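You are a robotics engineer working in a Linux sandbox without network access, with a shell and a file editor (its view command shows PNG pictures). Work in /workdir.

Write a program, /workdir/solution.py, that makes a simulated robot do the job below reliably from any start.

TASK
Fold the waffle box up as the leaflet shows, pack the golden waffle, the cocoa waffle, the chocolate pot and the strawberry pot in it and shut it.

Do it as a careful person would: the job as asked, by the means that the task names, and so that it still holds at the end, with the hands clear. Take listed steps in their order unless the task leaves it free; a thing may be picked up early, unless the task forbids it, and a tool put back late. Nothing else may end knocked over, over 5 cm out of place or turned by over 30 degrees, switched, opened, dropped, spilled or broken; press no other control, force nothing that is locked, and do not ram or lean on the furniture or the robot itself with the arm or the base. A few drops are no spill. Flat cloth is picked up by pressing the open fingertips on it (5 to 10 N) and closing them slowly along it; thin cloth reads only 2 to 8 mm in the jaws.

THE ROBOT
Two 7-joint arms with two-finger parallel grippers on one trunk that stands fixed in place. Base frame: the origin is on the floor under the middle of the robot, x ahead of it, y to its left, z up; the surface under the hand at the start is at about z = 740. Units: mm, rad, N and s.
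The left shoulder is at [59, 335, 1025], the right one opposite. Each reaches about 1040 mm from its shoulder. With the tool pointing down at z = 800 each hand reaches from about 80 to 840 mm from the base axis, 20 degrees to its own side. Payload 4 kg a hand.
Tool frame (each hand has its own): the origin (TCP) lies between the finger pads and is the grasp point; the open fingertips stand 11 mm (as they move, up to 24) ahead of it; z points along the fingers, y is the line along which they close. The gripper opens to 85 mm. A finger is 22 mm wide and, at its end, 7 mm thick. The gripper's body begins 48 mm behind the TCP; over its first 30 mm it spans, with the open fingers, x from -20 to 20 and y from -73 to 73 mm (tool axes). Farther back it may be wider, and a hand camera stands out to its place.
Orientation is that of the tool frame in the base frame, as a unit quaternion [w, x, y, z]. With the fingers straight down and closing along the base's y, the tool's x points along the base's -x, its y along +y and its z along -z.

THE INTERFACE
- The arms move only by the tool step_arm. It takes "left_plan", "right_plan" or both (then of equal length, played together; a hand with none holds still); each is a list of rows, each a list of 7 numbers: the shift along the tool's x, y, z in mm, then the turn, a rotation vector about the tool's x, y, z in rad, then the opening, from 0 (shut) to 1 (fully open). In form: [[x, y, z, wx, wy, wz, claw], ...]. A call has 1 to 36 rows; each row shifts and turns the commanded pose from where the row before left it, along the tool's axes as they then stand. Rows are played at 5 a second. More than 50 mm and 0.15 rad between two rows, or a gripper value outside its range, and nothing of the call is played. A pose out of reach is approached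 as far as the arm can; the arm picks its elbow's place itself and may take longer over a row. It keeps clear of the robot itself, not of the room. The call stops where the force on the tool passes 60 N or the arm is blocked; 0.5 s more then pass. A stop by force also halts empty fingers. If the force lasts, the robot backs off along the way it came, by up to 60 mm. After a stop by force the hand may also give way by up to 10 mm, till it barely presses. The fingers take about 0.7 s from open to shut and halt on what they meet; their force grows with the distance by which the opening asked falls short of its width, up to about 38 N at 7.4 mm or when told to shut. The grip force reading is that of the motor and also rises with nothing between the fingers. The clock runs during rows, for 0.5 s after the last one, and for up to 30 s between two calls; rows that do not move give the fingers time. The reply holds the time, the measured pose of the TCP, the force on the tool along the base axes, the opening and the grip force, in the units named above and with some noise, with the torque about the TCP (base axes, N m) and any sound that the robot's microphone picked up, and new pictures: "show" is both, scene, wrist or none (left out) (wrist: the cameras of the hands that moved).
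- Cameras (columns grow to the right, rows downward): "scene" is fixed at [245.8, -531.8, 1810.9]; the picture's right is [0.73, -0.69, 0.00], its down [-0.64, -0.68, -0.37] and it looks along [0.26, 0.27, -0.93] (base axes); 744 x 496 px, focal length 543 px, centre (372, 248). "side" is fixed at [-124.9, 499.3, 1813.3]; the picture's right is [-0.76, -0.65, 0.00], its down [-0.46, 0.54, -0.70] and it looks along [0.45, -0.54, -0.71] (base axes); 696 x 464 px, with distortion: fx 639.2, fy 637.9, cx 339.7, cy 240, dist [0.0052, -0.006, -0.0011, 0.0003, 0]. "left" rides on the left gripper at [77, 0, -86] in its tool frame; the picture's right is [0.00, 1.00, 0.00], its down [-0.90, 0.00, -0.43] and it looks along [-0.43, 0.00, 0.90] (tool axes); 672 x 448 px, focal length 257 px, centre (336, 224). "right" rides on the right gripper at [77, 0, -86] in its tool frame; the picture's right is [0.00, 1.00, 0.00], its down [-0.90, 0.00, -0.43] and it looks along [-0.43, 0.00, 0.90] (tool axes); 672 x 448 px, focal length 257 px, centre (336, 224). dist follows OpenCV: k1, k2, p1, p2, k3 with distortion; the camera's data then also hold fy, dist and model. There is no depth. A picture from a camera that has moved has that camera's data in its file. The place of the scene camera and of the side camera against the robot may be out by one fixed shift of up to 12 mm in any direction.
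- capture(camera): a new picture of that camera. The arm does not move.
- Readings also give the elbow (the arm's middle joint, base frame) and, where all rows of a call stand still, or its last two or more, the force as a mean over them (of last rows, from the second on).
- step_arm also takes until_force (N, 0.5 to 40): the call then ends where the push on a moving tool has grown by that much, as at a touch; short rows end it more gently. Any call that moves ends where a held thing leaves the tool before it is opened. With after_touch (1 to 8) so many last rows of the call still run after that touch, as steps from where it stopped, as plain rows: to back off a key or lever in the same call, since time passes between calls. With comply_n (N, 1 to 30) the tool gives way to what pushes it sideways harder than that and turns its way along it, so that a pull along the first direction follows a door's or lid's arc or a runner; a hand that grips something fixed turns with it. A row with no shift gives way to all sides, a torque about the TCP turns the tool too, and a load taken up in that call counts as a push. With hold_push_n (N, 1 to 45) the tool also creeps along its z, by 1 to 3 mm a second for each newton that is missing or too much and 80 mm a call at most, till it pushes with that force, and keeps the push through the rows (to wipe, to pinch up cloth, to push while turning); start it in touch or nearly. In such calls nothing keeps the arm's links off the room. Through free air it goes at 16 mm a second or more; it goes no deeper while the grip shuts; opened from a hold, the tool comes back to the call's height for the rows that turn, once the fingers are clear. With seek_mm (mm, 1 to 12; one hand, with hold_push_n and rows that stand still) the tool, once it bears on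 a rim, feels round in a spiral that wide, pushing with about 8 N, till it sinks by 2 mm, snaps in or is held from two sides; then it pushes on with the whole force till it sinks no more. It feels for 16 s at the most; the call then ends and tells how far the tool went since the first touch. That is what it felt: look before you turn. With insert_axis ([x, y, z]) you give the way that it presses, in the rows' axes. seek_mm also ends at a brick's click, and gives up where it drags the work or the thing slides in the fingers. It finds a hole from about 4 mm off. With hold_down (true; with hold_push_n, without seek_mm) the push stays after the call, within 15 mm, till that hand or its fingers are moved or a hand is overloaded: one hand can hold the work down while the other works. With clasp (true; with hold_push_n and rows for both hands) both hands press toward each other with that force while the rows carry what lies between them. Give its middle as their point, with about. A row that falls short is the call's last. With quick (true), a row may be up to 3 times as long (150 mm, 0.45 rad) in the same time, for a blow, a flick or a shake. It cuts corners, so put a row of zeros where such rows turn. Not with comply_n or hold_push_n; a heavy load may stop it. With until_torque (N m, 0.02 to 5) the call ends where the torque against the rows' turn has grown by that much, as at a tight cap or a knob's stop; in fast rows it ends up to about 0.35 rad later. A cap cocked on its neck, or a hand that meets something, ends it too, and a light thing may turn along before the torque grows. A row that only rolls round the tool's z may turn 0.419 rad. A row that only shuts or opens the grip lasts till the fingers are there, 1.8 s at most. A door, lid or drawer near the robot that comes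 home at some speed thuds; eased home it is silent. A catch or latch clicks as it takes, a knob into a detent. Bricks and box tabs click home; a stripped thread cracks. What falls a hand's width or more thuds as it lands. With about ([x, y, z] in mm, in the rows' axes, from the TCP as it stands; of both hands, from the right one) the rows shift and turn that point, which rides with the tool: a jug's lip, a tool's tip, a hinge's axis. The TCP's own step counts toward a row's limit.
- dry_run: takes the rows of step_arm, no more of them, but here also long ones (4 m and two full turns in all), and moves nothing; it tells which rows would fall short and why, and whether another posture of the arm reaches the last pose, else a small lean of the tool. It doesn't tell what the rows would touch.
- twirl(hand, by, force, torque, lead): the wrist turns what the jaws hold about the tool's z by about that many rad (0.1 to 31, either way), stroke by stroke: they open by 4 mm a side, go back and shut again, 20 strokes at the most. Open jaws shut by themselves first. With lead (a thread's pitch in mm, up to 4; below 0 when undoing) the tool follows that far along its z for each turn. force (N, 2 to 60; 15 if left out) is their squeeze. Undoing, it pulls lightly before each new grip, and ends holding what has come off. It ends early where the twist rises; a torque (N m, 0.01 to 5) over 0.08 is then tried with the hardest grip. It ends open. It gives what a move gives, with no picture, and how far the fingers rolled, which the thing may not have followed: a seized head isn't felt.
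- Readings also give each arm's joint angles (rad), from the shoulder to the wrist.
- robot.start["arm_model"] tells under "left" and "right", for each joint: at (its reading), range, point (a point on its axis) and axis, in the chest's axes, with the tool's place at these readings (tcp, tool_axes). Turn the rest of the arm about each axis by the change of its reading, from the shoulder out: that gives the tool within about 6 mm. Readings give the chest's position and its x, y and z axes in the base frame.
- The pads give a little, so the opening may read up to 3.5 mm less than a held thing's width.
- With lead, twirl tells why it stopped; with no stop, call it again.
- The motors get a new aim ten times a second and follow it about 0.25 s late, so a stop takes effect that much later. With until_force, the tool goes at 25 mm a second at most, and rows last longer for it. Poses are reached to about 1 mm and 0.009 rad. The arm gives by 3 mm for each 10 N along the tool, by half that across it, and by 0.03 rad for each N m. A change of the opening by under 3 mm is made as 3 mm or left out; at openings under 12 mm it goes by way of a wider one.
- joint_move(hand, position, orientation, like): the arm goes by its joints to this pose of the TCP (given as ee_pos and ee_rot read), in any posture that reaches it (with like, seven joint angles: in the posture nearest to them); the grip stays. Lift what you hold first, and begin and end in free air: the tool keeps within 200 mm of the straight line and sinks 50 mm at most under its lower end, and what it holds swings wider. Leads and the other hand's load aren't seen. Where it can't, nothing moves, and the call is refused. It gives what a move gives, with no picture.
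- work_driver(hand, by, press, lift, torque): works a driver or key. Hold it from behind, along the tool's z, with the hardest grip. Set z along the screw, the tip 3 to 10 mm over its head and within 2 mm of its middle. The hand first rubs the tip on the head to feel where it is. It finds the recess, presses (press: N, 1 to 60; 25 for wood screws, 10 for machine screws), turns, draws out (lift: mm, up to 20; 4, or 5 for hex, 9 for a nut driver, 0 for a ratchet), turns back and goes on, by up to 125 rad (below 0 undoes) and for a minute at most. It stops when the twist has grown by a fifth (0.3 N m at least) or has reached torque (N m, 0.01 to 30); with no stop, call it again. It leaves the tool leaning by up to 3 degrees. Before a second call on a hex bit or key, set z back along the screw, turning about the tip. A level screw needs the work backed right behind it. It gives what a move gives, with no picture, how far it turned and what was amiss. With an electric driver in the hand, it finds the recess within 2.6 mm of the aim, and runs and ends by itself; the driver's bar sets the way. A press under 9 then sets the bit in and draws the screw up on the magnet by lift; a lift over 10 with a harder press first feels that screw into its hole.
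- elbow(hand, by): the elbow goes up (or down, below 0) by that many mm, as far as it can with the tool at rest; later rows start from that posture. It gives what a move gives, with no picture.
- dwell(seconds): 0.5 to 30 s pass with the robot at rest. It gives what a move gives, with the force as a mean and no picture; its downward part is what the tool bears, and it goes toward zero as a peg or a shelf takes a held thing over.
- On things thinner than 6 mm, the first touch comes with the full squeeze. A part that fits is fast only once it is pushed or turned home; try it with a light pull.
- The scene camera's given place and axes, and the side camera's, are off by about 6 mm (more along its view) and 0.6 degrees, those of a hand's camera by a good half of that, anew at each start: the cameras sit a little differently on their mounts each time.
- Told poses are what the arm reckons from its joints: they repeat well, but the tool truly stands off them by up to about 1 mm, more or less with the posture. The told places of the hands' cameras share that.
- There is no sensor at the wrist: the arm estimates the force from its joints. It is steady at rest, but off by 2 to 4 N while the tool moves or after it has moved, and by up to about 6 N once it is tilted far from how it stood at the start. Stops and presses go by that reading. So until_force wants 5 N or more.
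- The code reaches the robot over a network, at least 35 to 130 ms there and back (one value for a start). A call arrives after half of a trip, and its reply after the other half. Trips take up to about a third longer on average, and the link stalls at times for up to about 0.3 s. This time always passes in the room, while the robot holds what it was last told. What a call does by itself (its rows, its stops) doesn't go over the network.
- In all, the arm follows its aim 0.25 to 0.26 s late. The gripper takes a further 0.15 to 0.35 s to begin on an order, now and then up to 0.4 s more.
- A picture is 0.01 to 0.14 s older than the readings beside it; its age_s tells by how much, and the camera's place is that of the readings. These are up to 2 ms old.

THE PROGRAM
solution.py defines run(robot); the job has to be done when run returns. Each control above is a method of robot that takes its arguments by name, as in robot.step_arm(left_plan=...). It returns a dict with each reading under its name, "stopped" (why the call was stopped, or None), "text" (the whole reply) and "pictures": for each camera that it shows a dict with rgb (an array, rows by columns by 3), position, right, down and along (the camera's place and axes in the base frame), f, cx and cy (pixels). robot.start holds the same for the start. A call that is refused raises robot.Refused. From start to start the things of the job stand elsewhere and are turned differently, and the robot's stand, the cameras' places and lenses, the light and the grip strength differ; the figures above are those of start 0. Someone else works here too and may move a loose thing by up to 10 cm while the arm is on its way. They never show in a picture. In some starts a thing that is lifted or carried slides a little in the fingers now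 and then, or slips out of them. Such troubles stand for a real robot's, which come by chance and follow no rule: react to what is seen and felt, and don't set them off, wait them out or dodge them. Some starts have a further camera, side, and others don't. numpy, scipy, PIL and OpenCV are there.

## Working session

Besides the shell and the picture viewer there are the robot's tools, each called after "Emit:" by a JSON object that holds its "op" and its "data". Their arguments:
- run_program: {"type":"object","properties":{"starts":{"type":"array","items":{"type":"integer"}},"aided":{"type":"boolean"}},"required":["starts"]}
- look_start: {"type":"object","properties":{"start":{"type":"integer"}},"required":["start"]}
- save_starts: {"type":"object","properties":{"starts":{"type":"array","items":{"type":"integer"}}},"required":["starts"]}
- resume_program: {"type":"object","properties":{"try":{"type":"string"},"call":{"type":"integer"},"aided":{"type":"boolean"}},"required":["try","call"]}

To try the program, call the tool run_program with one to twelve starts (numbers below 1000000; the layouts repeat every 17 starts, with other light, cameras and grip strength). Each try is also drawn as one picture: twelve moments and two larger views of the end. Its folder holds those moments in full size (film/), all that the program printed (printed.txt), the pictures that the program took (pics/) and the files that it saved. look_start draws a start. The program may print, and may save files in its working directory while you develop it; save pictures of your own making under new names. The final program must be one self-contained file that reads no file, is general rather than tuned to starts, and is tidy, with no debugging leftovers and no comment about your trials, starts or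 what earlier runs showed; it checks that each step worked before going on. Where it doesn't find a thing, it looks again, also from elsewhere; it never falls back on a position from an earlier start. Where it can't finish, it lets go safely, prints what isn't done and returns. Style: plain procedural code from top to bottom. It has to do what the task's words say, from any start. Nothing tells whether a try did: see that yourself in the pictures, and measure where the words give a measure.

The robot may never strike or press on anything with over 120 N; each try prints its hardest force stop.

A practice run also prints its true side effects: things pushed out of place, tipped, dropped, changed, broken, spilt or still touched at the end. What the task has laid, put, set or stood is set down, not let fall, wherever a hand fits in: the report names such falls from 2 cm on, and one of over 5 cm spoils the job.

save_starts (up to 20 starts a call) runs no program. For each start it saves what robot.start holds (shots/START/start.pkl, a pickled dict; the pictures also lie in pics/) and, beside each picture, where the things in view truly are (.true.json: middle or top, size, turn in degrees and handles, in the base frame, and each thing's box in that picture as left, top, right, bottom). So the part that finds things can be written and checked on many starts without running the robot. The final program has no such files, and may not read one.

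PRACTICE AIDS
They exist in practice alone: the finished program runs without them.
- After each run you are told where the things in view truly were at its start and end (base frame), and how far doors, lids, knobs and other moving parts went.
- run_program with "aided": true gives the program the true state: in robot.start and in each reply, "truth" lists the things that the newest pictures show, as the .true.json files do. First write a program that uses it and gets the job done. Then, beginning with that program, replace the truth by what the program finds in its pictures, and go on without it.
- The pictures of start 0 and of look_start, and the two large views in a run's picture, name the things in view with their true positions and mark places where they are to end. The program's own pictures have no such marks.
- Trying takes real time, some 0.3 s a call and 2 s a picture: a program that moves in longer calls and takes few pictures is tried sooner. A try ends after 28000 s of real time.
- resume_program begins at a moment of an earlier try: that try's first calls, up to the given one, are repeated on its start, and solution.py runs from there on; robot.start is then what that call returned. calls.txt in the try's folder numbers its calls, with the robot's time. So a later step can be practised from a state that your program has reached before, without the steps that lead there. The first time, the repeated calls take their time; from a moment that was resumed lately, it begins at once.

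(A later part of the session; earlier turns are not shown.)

```bash
cd /workdir && cat src/p2.py
```

```text
# ---------------------------------------------------------------- the shape of the box

def both_ways(half):
    return half + [(-u, v) for u, v in half[::-1]]


def cut_pattern():
    """Each panel with its parent, the compass angle and distance of its hinge, and its flat outline."""
    panels = {
        'floor': (None, 0, 0, both_ways([(88.4, -92), (88.4, 92)])),
        'front wall': ('floor', 90, 92, both_ways([(88.4, 92), (88.4, 146.1)])),
        'wall top': ('front wall', 90, 146.1, both_ways([(85.3, 146.1), (85.3, 151)])),
        'inner wall': ('wall top', 90, 151, both_ways([(85.5, 151), (83, 202.6), (66, 202.6), (66, 204.5),
                                                       (32, 204.5), (32, 202.6)])),
        'back wall': ('floor', -90, 92, both_ways([(88.4, -92), (88.4, -146)])),
        'lid': ('back wall', -90, 146, both_ways([(85.3, -146), (85.3, -323)])),
        'flap': ('lid', -90, 323, both_ways([(80, -323), (69, -368.6)]))}
    for side, sign in (('far', 1), ('near', -1)):
        def mirrored(points, end=1):
            return [(sign * u, end * v) for u, v in points]
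        out = 90 - 90 * sign
        ear = [(90, 90), (140, 90), (140, 130), (130, 149), (90, 149)]
        wing = [(85.3, -150), (103.5, -159.5), (115.7, -174.3), (125.6, -190.4), (131.2, -205), (131.2, -299.6),
                (85.3, -317.7)]
        panels[side + ' side'] = ('floor', out, 88.4, mirrored([(88.4, -90), (141.5, -90), (141.5, 90), (88.4, 90)]))
        panels[side + ' front ear'] = (side + ' side', 90, 90, mirrored(ear))
        panels[side + ' back ear'] = (side + ' side', -90, 90, mirrored(ear, -1))
        panels[side + ' wing'] = ('lid', out, 85.3, mirrored(wing))
    return panels


PANELS = cut_pattern()


def faces(shape, eye):
    """Corners (box frame) of the face that each panel shows to the eye, for the given fold angles."""
    frames, corners = {None: (np.eye(3), CARD / 2 * Z)}, {}
    for name, (parent, out, distance, outline) in PANELS.items():
        axes, shift = frames[parent]
        fold, hinge = turn(np.cross(compass(out), Z), shape.get(name, 0)), distance * compass(out)
        axes, shift = axes @ fold, axes @ (hinge - fold @ hinge) + shift
        frames[name] = axes, shift
        middle = vec(*outline) @ axes[:, :2].T + shift
        corners[name] = middle + CARD / 2 * np.sign((eye - middle[0]) @ axes[:, 2]) * axes[:, 2]
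    return corners


def lies_flat(name):
    return name is None or (not S['shape'].get(name) and lies_flat(PANELS[name][0]))


def is_firm(name):
    """Whether a panel's place is sure enough to tell from it where the box is."""
    latched = 'wall top' in S['shape'] and name in ('front wall', 'wall top', 'far side', 'near side')
    return latched or lies_flat('lid' if name == 'flap' else name)


# ---------------------------------------------------------------- pictures

def camera(picture, mounts=None):
    """Place and axes of a hand's camera, corrected for how it truly sits on its mount."""
    mount = (mounts or S['mounts'])[picture['hand']]
    axes = picture['axes']
    return picture['position'] + axes @ mount[:3], axes @ Rotation.from_rotvec(mount[3:], degrees=True).as_matrix()


def project(picture, points, mounts=None):
    place, axes = camera(picture, mounts)
    seen = (points - place) @ axes
    return picture['f'] * seen[..., :2] / np.maximum(seen[..., 2:], 20) + (picture['cx'], picture['cy'])


def sample(image, pixels, outside=0):
    pixels = pixels.astype(np.float32)
    return cv2.remap(image, pixels[..., 0], pixels[..., 1], cv2.INTER_LINEAR, borderValue=(outside,) * 4)


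def grid(x_range, y_range, cell, z):
    """World points of a level map; its rows run along x and its columns along y."""
    x, y = np.meshgrid(np.arange(*x_range, cell), np.arange(*y_range, cell), indexing='ij')
    return np.stack([x, y, np.full(x.shape, z)], -1)


def develop(hand, shot):
    """Add to a picture its brightness and tints, each relative to the wood of the table."""
    picture = dict(shot, hand=hand, axes=np.c_[shot['right'], shot['down'], shot['along']])
    red, green, blue = np.log(cv2.GaussianBlur(shot['rgb'].astype(np.float32), (0, 0), 0.8) + 3).transpose(2, 0, 1)
    tones = np.dstack([green, blue - red, green - red])
    upper = cv2.blur(tones, (7, 7))[:270:3, ::3].reshape(-1, 3)
    lit = upper[upper[:, 0] > np.percentile(upper[:, 0], 90) - 0.8]
    wood = S['wood'].get(hand, np.percentile(lit[:, 1], 20))
    for width in (0.12, 0.08):
        alike = lit[np.abs(lit[:, 1] - wood) < width]
        wood = np.median(alike[:, 1]) if len(alike) > 200 else wood
    S['wood'].setdefault(hand, wood)
    tones -= np.median(alike if len(alike) > 200 else lit, 0)
    picture['light'], picture['blue'], picture['green'] = (np.ascontiguousarray(t) for t in tones.transpose(2, 0, 1))
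    dark = cv2.morphologyEx((picture['light'] < -1.15).astype(np.uint8), cv2.MORPH_OPEN, np.ones((5, 5)))
    picture['clear'] = 1 - cv2.dilate(dark, np.ones((7, 7))).astype(np.float32)
    picture['card'] = np.clip((picture['blue'] - 0.08) / 0.16, 0, 1)
    return picture


def look(hand):
    return develop(hand, S['robot'].capture(camera=hand)['pictures'][hand])


def look_from(hand, u, v, height, yaw=180, clearance=130):
    """A picture with the hand's camera over (u, v); it sees farthest toward the compass angle yaw."""
    axes = attitude(yaw)
    pose = within_reach(hand, (to_world((u, v, height)) - axes @ vec(77, 0, -86), axes, OPEN))
    travel(hand, pose, clearance, settle=3)
    return look(hand)


# ---------------------------------------------------------------- finding the box

def silhouette(picture, shape):
    """The pixels that the box covers at its present place and with the given fold angles."""
    mask = np.zeros(picture['card'].shape, np.uint8)
    for corners in faces(shape, to_box(camera(picture)[0])).values():
        cv2.fillPoly(mask, [np.round(16 * project(picture, to_world(corners))).astype(np.int32)], 1, shift=4)
    return mask


def match_outline(picture, span):
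    """Points of the box's outline, its normals in the picture, and where card meets wood along them."""
    mask = silhouette(picture, S['shape']).astype(np.float32)
    points, tangents = [], []
    for name, corners in faces(S['shape'], to_box(camera(picture)[0])).items():
        for a, b in zip(corners, np.roll(corners, -1, 0)) if is_firm(name) else ():
            length = np.linalg.norm(b - a)
            for along in np.arange(5, length - 4, 5):
                points.append(a + (b - a) * along / length)
                tangents.append((b - a) / length)
    points = vec(*points)
    pixels = project(picture, to_world(points))
    tangent = project(picture, to_world(points + tangents)) - pixels
    tangent /= np.linalg.norm(tangent, axis=1, keepdims=True) + 1e-9
    normal = tangent[:, ::-1] * (1, -1)
    beside = sample(mask, pixels[:, None] + vec(-5, -2, 2, 5)[:, None] * normal[:, None])
    step = beside[:, :2].mean(1) - beside[:, 2:].mean(1)
    normal *= np.sign(step)[:, None]
    offsets = np.arange(-span - 3, span + 3.1, 0.5)
    rays = pixels[:, None] + offsets[:, None] * normal[:, None]
    blue = sum(sample(picture['blue'], rays + k * tangent[:, None]) for k in (-1.5, 0, 1.5)) / 3
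    clear = sample(picture['clear'], rays)
    inner, outer = (blue[:, :-12] + blue[:, 2:-10]) / 2, (blue[:, 12:] + blue[:, 10:-2]) / 2
    usable = (clear[:, :-12] > 0.9) & (clear[:, 12:] > 0.9) & (np.abs(outer) < 0.17) & (inner - outer > 0.14)
    drop = blue[:, 3:-9] + blue[:, 4:-8] + blue[:, 5:-7] - blue[:, 7:-5] - blue[:, 8:-4] - blue[:, 9:-3]
    best = np.argmax(np.where(usable, drop, -9), 1)
    rows = np.arange(len(best))
    shown = (np.abs(step) > 0.8) & (sample(picture['clear'], pixels[:, None])[:, 0] > 0.9)
    good = shown & usable[rows, best]
    near = best[:, None] + np.arange(13)
    level = (blue[rows[:, None], near] - outer[rows, best, None]) / np.maximum((inner - outer)[rows, best, None], 0.1)
    where = offsets[best] - 0.25 + 0.5 * np.clip(level, -0.2, 1.2).sum(1)
    return points[good], normal[good], (pixels + where[:, None] * normal)[good], shown.sum()


def fit_box(pictures, calibrate=False):
    """Fit the box's place, and on request the camera mounts; gives the share of the outline that fits."""
    hands = sorted({picture['hand'] for picture in pictures}) if calibrate else []
    spread = np.tile([4, 4, 4, 0.4, 0.4, 0.4], len(hands))

    def unpack(values):
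        return values[:3], {**S['mounts'], **{hand: values[3 + 6 * k:9 + 6 * k] for k, hand in enumerate(hands)}}

    def misses(values):
        box, mounts = unpack(values)
        edges = [((project(picture, to_world(points, box), mounts) - found) * normals).sum(1)
                 for picture, (points, normals, found, _) in zip(pictures, matches)]
        return np.concatenate([*edges, values[3:] / spread, (box - S['box']) * 0.01])
    for span in (12, 6, 3):
        matches = [match_outline(picture, span) for picture in pictures]
        if sum(len(match[0]) for match in matches) < 20:
            return 0
        fit = least_squares(misses, np.concatenate([S['box'], *[S['mounts'][hand] for hand in hands]]),
                            loss='soft_l1', f_scale=0.5)
        S['box'], S['mounts'] = unpack(fit.x)
    count = sum(len(match[0]) for match in matches)
    return np.sum(np.abs(fit.fun[:count]) < 1.5) / sum(match[3] for match in matches)


def search_box(pictures, reach, angle):
    """The box's rough place, within a distance and an angle of where it is thought to be."""
    cell, (x, y, yaw) = 4, S['box']
    half = reach + 420
    points = grid((x - half, x + half + 1), (y - half, y + half + 1), cell, TABLE)
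    votes = sum(sample((2 * picture['card'] - 1) * picture['clear'], project(picture, points)) for picture in pictures)
    votes = np.clip(votes, -1, 1)
    eye, best = to_box(camera(pictures[0])[0]), None
    shadows = [eye + (corners - eye) * (eye[2] / (eye[2] - corners[:, 2:]))
               for corners in faces(S['shape'], eye).values()]
    for turned in np.arange(yaw - angle, yaw + angle + 1, 2):
        mask = np.zeros((211, 211), np.uint8)
        for shadow in shadows:
            outline = to_world(shadow, (0, 0, turned))[:, 1::-1] / cell + 105
            cv2.fillPoly(mask, [np.round(outline).astype(np.int32)], 1)
        band = np.ones((11, 11))
        pattern = (mask - 0.7 * cv2.erode(mask, band)) - (cv2.dilate(mask, band) - mask)
        _, score, _, (column, row) = cv2.minMaxLoc(cv2.matchTemplate(votes, pattern.astype(np.float32), cv2.TM_CCORR))
        if best is None or score > best[0]:
            best = score, vec(x - reach + cell * row, y - reach + cell * column, turned)
    return best[1]


def over_bare_table(picture):
    """The pixels that would show bare wood if the box were not there."""
    place, axes = camera(picture)
    rows, columns = np.indices(picture['card'].shape)
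    rays = np.dstack([columns - picture['cx'], rows - picture['cy'], np.full(rows.shape, picture['f'])]) @ axes.T
    return sample(S['room'], map_cells(place + rays * (TABLE - place[2]) / np.minimum(rays[..., 2:], -1))) > 4


def panel_angle(name, picture, angles=range(0, 111, 3)):
    """The fold angle at which a panel's silhouette fits the picture best."""
    wood = (1 - 2 * picture['card']) * picture['clear'] * over_bare_table(picture)
    return min(angles, key=lambda angle: wood[silhouette(picture, {**S['shape'], name: angle}) > 0].sum())


def track_box(pictures, reach=112, angle=24, least=0.45):
    """Update the box's place from the pictures, also if it was moved; tells whether they show it."""
    known, fits = S['box'], []
    for guess in (known, search_box(pictures, reach, angle)):
        S['box'] = guess
        fits.append((fit_box(pictures), S['box']))
    share, box = max(fits, key=lambda fit: fit[0])
    S['box'] = box if share > least else known
    return share > least


def locate_box(hand, v, u=60, yaw=180, clearance=130):
    """Update the box's place from a picture over (u, v), or else from nearby; gives the picture."""
    for shift, height in ((0, 330), (-45, 370), (35, 370)):
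        picture = look_from(hand, u + shift, v, height, yaw, clearance)
        if track_box([picture]):
            return picture
    raise Trouble('the box is not to be seen')


def distance(box, other):
    """How far two places of the box lie apart, at its corners."""
    return np.linalg.norm((box - other) * (1, 1, 2))


def survey():
    """Find the blank, learn from several views of it how the cameras sit, and map the table."""
    for hand in HANDS:
        swing_to(hand, (vec(430, 240 * SIDE[hand], TABLE + 300), turn(Z, 180) @ DOWN, OPEN))
    for v, yaw in ((0, 180), (-150, 110), (100, 250)):
        if not track_box([look_from('right', 110, v, 400, yaw)], 200, 44, 0.25):
            continue
        park('left')
        pictures = [look_from('right', *view)
                    for view in ((0, 40, 330, 260), (70, -120, 370, 180), (0, -280, 330, 100))]
        park('right')
        pictures += [look_from('left', *view)
                     for view in ((0, 40, 330, 110), (70, 140, 370, 180), (0, 200, 330, 260))]
        if fit_box(pictures, calibrate=True) > 0.7:
            return map_table(pictures)
        S['mounts'] = {hand: np.zeros(6) for hand in HANDS}
        park('left')
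    raise Trouble('the blank is not to be seen clearly')


# ---------------------------------------------------------------- room on the table

def map_table(pictures):
    """Map how far each spot is from the table's near edge and from whatever stands on the table."""
    points = grid((0, 1000), (-1000, 600), MAP_CELL, TABLE)
    free = np.zeros(points.shape[:2], np.uint8)
    for picture in pictures:
        wood = (np.abs(picture['blue']) < 0.15) & (np.abs(picture['green']) < 0.08) & (picture['light'] > -0.9)
        free |= sample(wood.astype(np.float32), project(picture, points)) > 0.9
    beside_box = np.abs(points[0, :, 1] - S['box'][1]) < 400
    edge = np.argmax(free[:, beside_box].mean(1) > 0.4)
    blank = np.zeros_like(free)
    for corners in faces({}, Z).values():
        cv2.fillPoly(blank, [np.round(map_cells(to_world(corners))).astype(np.int32)], 1)
    free = cv2.morphologyEx(free | cv2.dilate(blank, np.ones((3, 3))), cv2.MORPH_CLOSE, np.ones((5, 5)))
    free[:edge] = 0
    inside, outside = (cv2.distanceTransform(mask, cv2.DIST_L2, 5) for mask in (free, 1 - free))
    S['room'] = MAP_CELL * (inside - outside)
    S['home'] = S['box']


def map_cells(points):
    return (points[..., 1::-1] + (1000, 0)) / MAP_CELL


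def margins(places, spots, wrists):
    """For each place (x, y, yaw) of the box, the least that is to spare in room and in reach.

    spots are (u, v, the free distance wanted there); wrists are (hand, u, v, height).
    """
    c, s = cos_sin(places[:, 2:])

    def laid(u, v):
        return np.stack([places[:, :1] + c * u - s * v, places[:, 1:2] + s * u + c * v], -1)
    u, v, wanted = vec(*spots).T
    spare = (sample(S['room'], map_cells(laid(u, v))) - wanted).min(1)
    for hand, u, v, height in wrists:
        level = np.linalg.norm(laid(u, v)[:, 0] - SHOULDER[hand][:2], axis=1)
        arm = np.hypot(level, TABLE + height - SHOULDER[hand][2])
        spare = np.minimum(spare, np.minimum(arm - 245, 722 - arm))
    return spare


def best_place(spots, wrists):
    """Where the box should lie for the next steps; it stays where it is if that will do."""
    x, y, _ = S['home']
    places = np.stack(np.meshgrid(np.arange(x - 120, x + 121, 6), np.arange(y - 84, y + 160, 6),
                                  np.arange(-18, 19, 3)), -1).reshape(-1, 3)
    places = np.vstack([S['box'], places])
    effort = np.linalg.norm((places - S['box']) * (1, 1, 3), axis=1)
    score = np.minimum(margins(places, spots, wrists), 22) - 0.01 * effort - 0.1 * np.abs(places[:, 2])
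    score[0] += 8
    return places[np.argmax(score)]


# ---------------------------------------------------------------- finding the food

def oval(yaw, length, width, cell):
    """A mask of a waffle's shape, with its length along yaw, on a map of 140 mm square."""
    x, y = np.moveaxis(grid((-70, 71), (-70, 71), cell, 0) @ turn(Z, yaw), -1, 0)[:2]
    return (np.abs(2 * x / length) ** 3 + np.abs(2 * y / width) ** 3 < 1).astype(np.float32)


def see_waffle(name, picture, points, cell):
    """Middle and direction of the patch of the waffle's colour, and how well it has its shape."""
    light, blue, green = (sample(picture[tone], project(picture, points)) for tone in ('light', 'blue', 'green'))
    golden = (blue < -0.3) & (light > -1.5)
    patch = (green < -0.06) & (green > -0.6) & (golden if 'golden' in name else ~golden & (light < -0.6))
    patch = cv2.morphologyEx(patch.astype(np.float32), cv2.MORPH_CLOSE, np.ones((8 // cell + 1,) * 2))
    fits = []
    for yaw in range(0, 180, 10):
        inside, around = oval(yaw, 94, 54, cell), oval(yaw, 130, 90, cell) - oval(yaw, 104, 66, cell)
        pattern = inside / inside.sum() - 0.5 * around / around.sum()
        scores = cv2.filter2D(patch, -1, pattern, borderType=cv2.BORDER_CONSTANT)
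        fits.append((scores.max(), yaw, points.reshape(-1, 3)[scores.argmax()]))
    score, yaw, middle = max(fits, key=lambda fit: fit[0])
    for _ in range(3 if score > 0.3 else 0):
        own = points[(patch > 0) & (np.abs((points - middle) @ turn(Z, yaw)) < (58, 36, 1)).all(-1)]
        middle, spread = own.mean(0), np.cov(own[:, :2].T)
        yaw = np.degrees(np.arctan2(2 * spread[0, 1], spread[0, 0] - spread[1, 1])) / 2 % 180
    return middle, yaw, score / 0.65


def see_pot(name, picture, points, cell):
    """Middle of the rings on the pot's foil, and how plain they are."""
    light, green = (sample(picture[tone], project(picture, points)) for tone in ('light', 'green'))
    slope = cv2.Sobel(light, -1, 0, 1) + 1j * cv2.Sobel(light, -1, 1, 0)
    edges = slope ** 2 / (np.abs(slope) ** 2 + (0.25 * cell) ** 2)
    offsets = grid((-28, 29), (-28, 29), cell, 0) @ (1, 1j, 0)
    ring = (np.abs(offsets) > 17) & (np.abs(offsets) < 26)
    rays = np.exp(2j * np.angle(offsets)) * ring / ring.sum()
    scores = cv2.filter2D(edges.real, -1, rays.real) + cv2.filter2D(edges.imag, -1, rays.imag)
    red = (cv2.blur(green, (24 // cell + 1,) * 2) < -0.33).astype(np.uint8)
    suits = red if 'strawberry' in name else 1 - cv2.dilate(red, np.ones((30 // cell,) * 2))
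    scores = cv2.GaussianBlur(scores, (0, 0), 1 / cell) * suits
    return points.reshape(-1, 3)[scores.argmax()], 0, scores.max() / 0.35


def see_food(name, picture, around, reach, foot):
    """Place (x, y) and direction of a piece of food within reach of a point, or None."""
    cell = 1 if reach < 100 else 2
    x, y = np.round(around[:2])
    see, level = (see_waffle, 11) if 'waffle' in name else (see_pot, 21)
    points = grid((x - reach, x + reach), (y - reach, y + reach), cell, foot + level)
    middle, yaw, plainness = see(name, picture, points, cell)
    return (middle[:2], yaw) if plainness > 1 else None
```

```bash
cd /workdir && sed -n 1,420p src/p3.py
```

```text
# ---------------------------------------------------------------- folding

def edge_poses(hinge, out, yaw, away, gap, lean=5, roll=15):
    """Poses that put the inner face of the outer pad on an arc about a hinge.

    The panel points toward the compass angle out; the hand is rolled toward away, so that
    only a corner of the pad touches the table.
    """
    outward = compass(out)
    axes = turn(box_axes() @ np.cross(Z, compass(away)), roll) @ attitude(yaw, lean, out)
    y = np.sign(box_axes() @ outward @ axes[:, 1]) * gap / 2
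    x = -11 * np.sign(axes[2, 0]) if roll else 0

    def on_arc(angle, radius, rise=0, behind=0):
        c, s = cos_sin(angle)
        point = vec(*hinge, 0.2 + rise) + radius * (c * outward + s * Z) + behind * (s * outward - c * Z)
        return tips_at(point, axes, gap, x, y)
    return on_arc


def steady(hand, u, v, lean, toward, force=34):
    """One hand pins the box; the other makes sure that it still lies where it was last seen."""
    if S['hold'] and S['hold'][0] == hand and S['pinned'] == (u, v):
        return
    for _ in range(3):
        release()
        park(OTHER[hand])
        known, S['pinned'] = S['box'], (u, v)
        hold_down(hand, u, v, lean, toward, force)
        locate_past_holder()
        if distance(known, S['box']) < 9:
            return
    raise Trouble('the box does not stay where it is seen')


def locate_past_holder():
    """Update the box's place with the camera of the hand that is free."""
    holder = S['hold'][0]
    locate_box(OTHER[holder], 130 if holder == 'right' else min(S['pinned'][1] - 120, -170))


def lift_edge(hand, on_arc, length, preload):
    """Press the pad against the cut edge of a flat panel; gives the poses that then lift it."""
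    travel(hand, on_arc(0, length + 10, 70))
    move(hand, on_arc(0, length + 8, 15), on_arc(0, length + 6, 2), on_arc(0, length + 5, -4))
    move(hand, on_arc(0, length - preload, -4), step=2.5)
    return [on_arc(angle, length - preload) for angle in (0, 5, 12, 20, 28, 36)]


def overfold(hand, panel, hinge, out, length, gap, top, seconds, enough):
    """Fold a panel well past upright and hold it there, so that its crease sets."""
    for preload, aside in ((10, 0), (12, 8), (8, -8), (13, 0), (10, 14)):
        if S['shape'].get(panel, 0) >= enough:
            return
        spot = vec(*hinge) + aside * compass(out + 90)[:2]
        yaw, away = (180, 180) if out == -90 else (90, 90 * SIDE[hand])
        on_arc, angle = edge_poses(spot, out, yaw, away, gap), S['shape'].get(panel, 0) - 22
        if angle < 10:
            path, angle = lift_edge(hand, on_arc, length, preload), 36
        else:
            travel(hand, on_arc(angle, length + 15, 50))
            path, top = [on_arc(angle, length + 15), on_arc(angle, length - 8)], top + 3
        move(hand, *path, *[on_arc(a, length - 11, 0, 1) for a in (*range(angle + 10, top - 6, 14), top)])
        wait(seconds)
        move(hand, *[on_arc(a, length - 8) for a in range(top - 18, 84, -20)], on_arc(80, length - 6),
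             on_arc(68, length + 2), on_arc(62, length + 15), on_arc(62, length + 15, 40))
        view = 60 if hand == 'left' else min(hinge[1] - 50 * (out != -90), -150)
        S['shape'][panel] = panel_angle(panel, look_from(hand, 0, view, 300, 90))
        if S['shape'][panel] < 60:
            S['shape'][panel] = 0
            locate_past_holder()
    if S['shape'][panel] < enough:
        raise Trouble('the %s does not stay up' % panel)


def slide_box(side, goal):
    """Right hand: take a side wall and slide the box to a new place (x, y, yaw)."""
    start = S['box']

    def on_wall(x, y, yaw, gap):
        place = to_world(((FLOOR_U + 1.5) * SIGN[side], 0, 28), (x, y, yaw))
        return place + tip_depth(gap) * Z, turn(Z, yaw + 90) @ DOWN, gap
    travel('right', raised(on_wall(*start, 44), 60))
    move('right', on_wall(*start, 44), *ramp(on_wall, [(*start, 44), (*start, 0), (*start, 0)], [6, 2]))
    rows = int(max(np.linalg.norm(goal[:2] - start[:2]) / 10, abs(goal[2] - start[2]) / 2)) + 1
    move('right', *ramp(on_wall, [(*start, 0), (*goal, 0), (*goal, 0)], [rows, 2]))
    move('right', *[on_wall(*goal, 30)] * 4, raised(on_wall(*goal, 30), 80))
    S['box'] = goal


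def bring_box(side, needs):
    """Slide the box, if need be, to where the next steps have room and both hands reach it."""
    for _ in range(3):
        if distance(best_place(*needs), S['box']) == 0:
            return
        release()
        park('left')
        locate_box('right', -40)
        slide_box(side, best_place(*needs))
        locate_box('right', -40)


def fold_side(side):
    """One hand pins the floor and the other folds a side up."""
    if side == 'far':
        hand = 'right'
        steady('left', 0, 50, 30, 90)
    else:
        hand = 'left'
        steady('right', 40, -55, 28, -90)
    brace(4 * SIGN[side], 0)
    overfold(hand, side + ' side', (FLOOR_U * SIGN[side], 0), 90 - 90 * SIGN[side], 53.1, 60, 148, 6, 69)


def fold_sides():
    """Fold up a side that has room as the blank lies; by it, bring the box into place; then the other."""
    spare = {side: margins(S['box'][None], *needs)[0] for side, needs in SIDE_NEEDS.items()}
    first, second = ('near', 'far') if spare['near'] > min(spare['far'], 12) else ('far', 'near')
    fold_side(first)
    bring_box(first, FRONT_NEEDS)
    fold_side(second)


def sweep_ear(hand, side, end):
    """Sweep an ear inward round its upright hinge, well past square, and let it spring back."""
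    c, s = cos_sin(82)
    up, inward, lengthwise = vec(c * side, 0, s), vec(-s * side, 0, c), vec(0, end, 0)
    axes = attitude(180, 12, 90 * end)

    def behind_ear(angle, off=13):
        c, s = cos_sin(angle)
        point = vec(FLOOR_U * side, 90 * end, 0) + 16 * up
        return tips_at(point + 36 * (c * lengthwise + s * inward) + off * (s * lengthwise - c * inward), axes)
    travel(hand, raised(behind_ear(0, 34), 70), 90)
    move(hand, behind_ear(0, 34), *[behind_ear(angle) for angle in range(0, 151, 15)])
    wait(3)
    move(hand, behind_ear(130), behind_ear(100), behind_ear(85), raised(behind_ear(85), 70))


def fold_ears(hand, end, sign):
    """Sweep in the two ears at one end of the box till a picture shows that they stay in."""
    ears = {'%s %s ear' % (side, end): SIGN[side] for side in ('near', 'far')}
    for _ in range(3):
        standing_out = [ear for ear in ears if not S['shape'].get(ear)]
        if not standing_out:
            return
        for ear in standing_out:
            sweep_ear(hand, ears[ear], sign)
        picture = look_from(hand, 0, 135 * sign, 300, 90)
        for ear in standing_out:
            S['shape'][ear] = 0 if panel_angle(ear, picture, (0, 84)) == 0 else 84
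    raise Trouble('the %s ears do not stay in' % end)


def fold_back_ears():
    steady('left', 0, 50, 30, 90)
    fold_ears('right', 'back', -1)


def straighten(side):
    """Left hand: push a side wall upright again, so that its ears lie level."""
    def beside_wall(off, z=35):
        return tips_at((side * (FLOOR_U + 12 + off), 70, z), attitude(180, 24, 90))
    travel('left', beside_wall(28, 80), 80)
    move('left', beside_wall(28), beside_wall(18))
    move('left', *[beside_wall(0)] * 8, step=4)
    move('left', beside_wall(10), beside_wall(20), beside_wall(20, 80))


def fold_front_ears():
    steady('right', 0, -65, 28, -90)
    fold_ears('left', 'front', 1)
    for side in (1, -1):
        straighten(side)


def crease_inner_wall():
    """Fold the inner wall right over onto the flat front wall, so that it stands up afterwards."""
    lifting, rolling = edge_poses((0, 151), 90, 180, 180, 50), edge_poses((0, 148), 90, 180, 180, 50)
    for preload in (9, 11, 7, 12, 9):
        move('left', *lift_edge('left', lifting, 52, preload), lifting(46, 41, 0, 1), lifting(60, 41, 0, 1),
             *[rolling(a, 43, 2, 1) for a in (75, 90, 105, 120)],
             *[rolling(a, 41, 4, 1) for a in (135, 150, 165, 176)])
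        wait(5)
        move('left', rolling(150, 42, 4), rolling(120, 44, 3), rolling(90, 46, 3), rolling(70, 52),
             rolling(60, 62), rolling(60, 62, 30))
        if panel_angle('inner wall', look_from('left', 0, 150, 300, 90)) > 60:
            S['shape']['inner wall'] = 92
            return
        locate_past_holder()
    raise Trouble('the inner wall does not stay up')


def outside_front(v, z, lean, gap):
    """Left hand astride the front wall; (v, z) is the inner edge of the outer fingertip."""
    axes = attitude(180, lean, 90)
    return tips_at((0, v, z), axes, gap, 0, np.sign(box_axes()[:, 1] @ axes[:, 1]) * gap / 2)


def over_front(u, z, tilt, gap):
    """Left hand astride the front wall and tilted along it, so that its knuckles press on top."""
    return tips_at((u, 90, z), attitude(180, tilt, 180), gap, -11)


def roll_front():
    """Raise the front wall with one finger, then pinch the inner wall down over the ears with the other."""
    on_arc, length = edge_poses((0, FLOOR_V), 90, 180, 180, OPEN, 8, 0), 59.7
    travel('left', on_arc(0, length + 16, 75))
    move('left', on_arc(0, length + 14, 15), on_arc(0, length + 8, 2), on_arc(0, length + 4, -2))
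    move('left', on_arc(0, length - 6, -2), step=2.5)
    S['shape']['front wall'] = 50
    move('left', *[on_arc(a, length - 6) for a in (0, 6, 13, 20, 28, 36)])
    move('left', on_arc(46, length - 9, 0, 1), on_arc(60, length - 12, 0, 1))
    move('left', outside_front(112, 36, 25, OPEN), outside_front(100, 38, 36, OPEN), outside_front(93, 38, 36, OPEN))
    move('left', *ramp(outside_front, [(93, 38, 36, OPEN), (93, 38, 36, 40)], [10]))
    move('left', *ramp(outside_front, [(93, 38, 36, 40), (93, 38, 24, 34), (93, 37, 12, 28), (93, 35, 0, 23),
                                       (93, 30, 0, 16), (93, 26, 0, 10), (93, 24, 0, 0), (93, 24, 0, 0)], [4] * 7))
    if jaw_width('left') < 2.5:
        raise Trouble('the front wall is not between the fingers')


def latch_front():
    """Press on the wall's top while squeezing and easing the wall, till both tabs have clicked home."""
    move('left', *[over_front(-11, 28, 0, 9)] * 6)
    move('left', *ramp(over_front, [(-11, 28, 0, 9), (30, 16, 42, 9)], [10]))
    for force in (30, 32, 34, 34, 34):
        reply = move('left', *ramp(over_front, [(30, 16, 42, 9), (30, -14, 42, 9), (30, -14, 42, 9)], [12, 2]))
        z = -np.clip(14 * force / max(reply['left_wrist_force'][2], 1), 10, 21)
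        move('left', *[over_front(30, z, 42, 0)] * 5, *[over_front(30, z - 3, 42, 0)] * 4)
        move('left', *[over_front(30, z, 42, 14)] * 7)
        move('left', *[over_front(30, 10, 42, 14)] * 3)
        if S['clicks'] >= 2:
            break
    move('left', *[over_front(30, 20, 42, 40)] * 4, over_front(0, 80, 42, 40))
    if S['clicks'] < 2:
        raise Trouble('the tabs of the inner wall did not click home')


def fold_front():
    steady('right', 0, -65, 28, -90)
    brace(0, 4)
    if not S['shape'].get('inner wall'):
        crease_inner_wall()
    roll_front()
    latch_front()
    S['shape'].update({'front wall': 90, 'wall top': 88, 'inner wall': 92, 'far side': 89, 'near side': 89,
                       'far front ear': 90, 'near front ear': 90})
    park('left')


def crease_lid():
    """Crease the flap and the wings while the table backs the lid."""
    bring_box('far', LID_NEEDS)
    steady('left', 0, -200, 38, 100)
    brace(0, -4)
    overfold('right', 'flap', (0, -323), -90, 46, 40, 135, 3, 60)
    for side in ('far', 'near'):
        brace(4 * SIGN[side], 0)
        overfold('right', side + ' wing', (LID_U * SIGN[side], -255), 90 - 90 * SIGN[side], 45.7, 50, 160, 6, 87)


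def on_flap(wall, lid, lean, gap, rise=0):
    """Right hand on the flap, with the back wall and the lid at these angles."""
    (wall_c, wall_s), (lid_c, lid_s) = cos_sin(wall), cos_sin(wall + lid)
    hinge = (0, -FLOOR_V - WALL * wall_c - LID_LENGTH * lid_c, 0.7 + WALL * wall_s + LID_LENGTH * lid_s)
    axes = attitude(180, lean, 90)
    return tips_at(vec(*hinge) - (12 + rise) * (axes[:, 2] @ box_axes()), axes, gap)


def raise_lid():
    """Take the lid by its flap, and break the creases of the lid and of the back wall."""
    steady('left', 0, 18, 18, 90, 24)
    travel('right', on_flap(0, 0, 0, 56, 90))
    move('right', on_flap(0, 0, 0, 56, 30), on_flap(0, 0, 0, 56),
         *ramp(on_flap, [(0, 0, 0, 56), (0, 0, 0, 0), (0, 0, 0, 0)], [5, 3]))
    if jaw_width('right') < 0.7:
        raise Trouble('the flap is not between the fingers')
    move('right', *ramp(on_flap, [(0, 0, 0, 0), (3, 30, 10, 0), (8, 60, 22, 0), (10, 75, 28, 0)], [4, 4, 3]))
    wait(1)
    move('right', *ramp(on_flap, [(10, 75, 28, 0), (30, 55, 30, 0), (55, 30, 30, 0), (80, 8, 30, 0)], [8, 8, 12]))
    wait(4)
    move('right', *ramp(on_flap, [(80, 8, 30, 0), (55, 22, 26, 0), (30, 32, 22, 0)], [3, 3]))
    move('right', *ramp(on_flap, [(30, 32, 22, 0, 0), (30, 32, 22, 40, 0), (30, 32, 22, 40, 60)], [4, 3]))
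    before = dict(S['shape'])
    S['shape'].update({'back wall': 28, 'lid': 30, 'flap': 56})
    if panel_angle('lid', look_from('right', 0, -300, 380, 90, 270), range(-28, 60, 4)) < 8:
        S['shape'] = before
        raise Trouble('the lid does not stay up')
    park('right', 270)
    release()


# ---------------------------------------------------------------- packing

def is_packed(name, picture):
    """Whether a piece of food lies at its place, or between that and the nearest walls."""
    place = FOOD[name]['place']
    seen = see_food(name, picture, to_world((*place, 0)), 70, TABLE + CARD)
    if not seen:
        return False
    u, v = (to_box((*seen[0], TABLE))[:2] - place) * np.sign(place)
    return -11 < u < 18 and -12 < v < 30


def find_food(name, picture):
    """Place and direction of a piece of food, from the view over the box and the tray or from others."""
    for view in (None, (130, 200, 330, 180), (0, 130, 330, 90), (0, 200, 330, 250)):
        picture = look_from('left', *view) if view else picture
        seen = see_food(name, picture, to_world((0, 180, 0)), 340, TABLE + TRAY)
        if seen:
            return seen
    raise Trouble('the %s is not to be seen' % name)


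def close_in(name, seen, attempt):
    """Hover over a piece of food till it is seen right under the fingers; gives the pose to grip it."""
    food = FOOD[name]
    for _ in range(4):
        yaw = (seen[1] - 45) % 180 + 45 if 'waffle' in name else (135, 90, 180)[attempt % 3]
        place = vec(*seen[0], TABLE + TRAY + food['height'] + tip_depth(food['grip']))
        pose = place, turn(Z, yaw) @ DOWN, food['width'] + 14
        travel('left', raised(pose, 55), 75, settle=3)
        before, seen = seen, see_food(name, look('left'), seen[0], 80, TABLE + TRAY)
        if not seen:
            break
        if np.linalg.norm(seen[0] - before[0]) < 4 and abs((seen[1] - before[1] + 90) % 180 - 90) < 4:
            return vec(*seen[0], place[2]), turn(Z, (seen[1] - before[1] + 90) % 180 - 90) @ pose[1], pose[2]
    raise Trouble('the %s is not under the fingers' % name)


def lower(pose):
    """Left hand: go down gently; tells whether it got there without meeting anything too early."""
    move('left', pose, step=5, until_force=6)
    return measured('left')[0][2] < pose[0][2] + 9


def carry(*path):
    """Left hand: carry the food along a path; tells whether it got there with no slip and no knock."""
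    S['carrying'] = True
    try:
        move('left', *path, step=25)
        return True
    except Trouble as trouble:
        print('Trouble: %s.' % trouble)
        return False
    finally:
        S['carrying'] = False


def fetch(name, seen, attempt):
    """Left hand: pick up a piece of food, carry it low and set it down in the box, or else take it back."""
    food = FOOD[name]
    pick = close_in(name, seen, attempt)
    move('left', raised(pick, 28))
    if not lower(pick):
        raise Trouble('the fingers do not fit round the %s' % name)
    pick = with_gap(pick, food['grip'])
    move('left', *[pick] * 10)

    def held_at(u, v, foot):
        return tips_at((u, v, foot + food['height']), attitude(180), food['grip'])
    u, v = food['place']
    if to_box(pick[0])[1] > 150:
        path = [raised(pick, 38), held_at(u, 150, 42), held_at(u, 135, WALL + 15)]
    else:
        path = [raised(pick, WALL + 13)]
    arrived = carry(raised(pick, 12), *path, held_at(u, v, WALL + 15), held_at(u, v, 30))
    if not (arrived and lower(held_at(u, v, CARD))):
        over_box = to_box(S['aim']['left'][0])[1] < 150
        travel('left', raised(pick, 28), WALL + 15 + food['height'] if over_box else 0)
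        lower(pick if arrived else raised(pick, 17))
    pose = with_gap(S['aim']['left'], food['width'] + 4)
    move('left', *[pose] * 4, raised(pose, 30), raised(pose, 70))


def pack():
    """Fetch piece after piece till one picture shows all of them at their places in the box."""
    attempts = dict.fromkeys(FOOD, 0)
    while True:
        picture = locate_box('left', -20, 0, 90)
        missing = [name for name in FOOD if not is_packed(name, picture)]
        if not missing:
            return
        name = min(missing, key=lambda name: attempts[name] // 2)
        if attempts[name] == 4:
            raise Trouble('the %s is not in the box' % name)
        try:
            fetch(name, find_food(name, picture), attempts[name])
        except Trouble as trouble:
            print('Trouble: %s.' % trouble)
            withdraw('left')
        attempts[name] += 1


# ---------------------------------------------------------------- shutting

def before_box(v, z, lean):
    """Left hand shut, flat side to the box's front; (v, z) is the fingertips' leading edge."""
    return tips_at((0, v, z), attitude(270, lean, 90), 0, -11)


def behind_box(v, z, lean):
    """Right hand shut, flat side to the box's back; (v, z) is the fingertips' leading edge."""
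    return tips_at((0, v, z), attitude(90, lean, -90), 0, -11)


def on_lid(angle, along):
    """Right hand on top of the lid, so far from its hinge, with the lid shut by this angle."""
    c, s = cos_sin(angle)
    return behind_box(-FLOOR_V + along * s - 0.7 * c, WALL + 0.2 + along * c + 0.7 * s, 0)


def shut():
    """Push the back wall upright against the left hand, roll over onto the lid and tuck the flap in."""
    travel('left', before_box(130, 60, 35))
    move('left', before_box(115, 30, 35), before_box(95, 15, 35))
    move('right', behind_box(-290, 240, 10), behind_box(-290, 110, 15), behind_box(-240, 38, 15))
    move('right', *[behind_box(*key) for key in
                    ((-150, 36, 15), (-125, 40, 12), (-108, 44, 10), (-98, 45, 8), (-92, 45, 6))], step=8)
```

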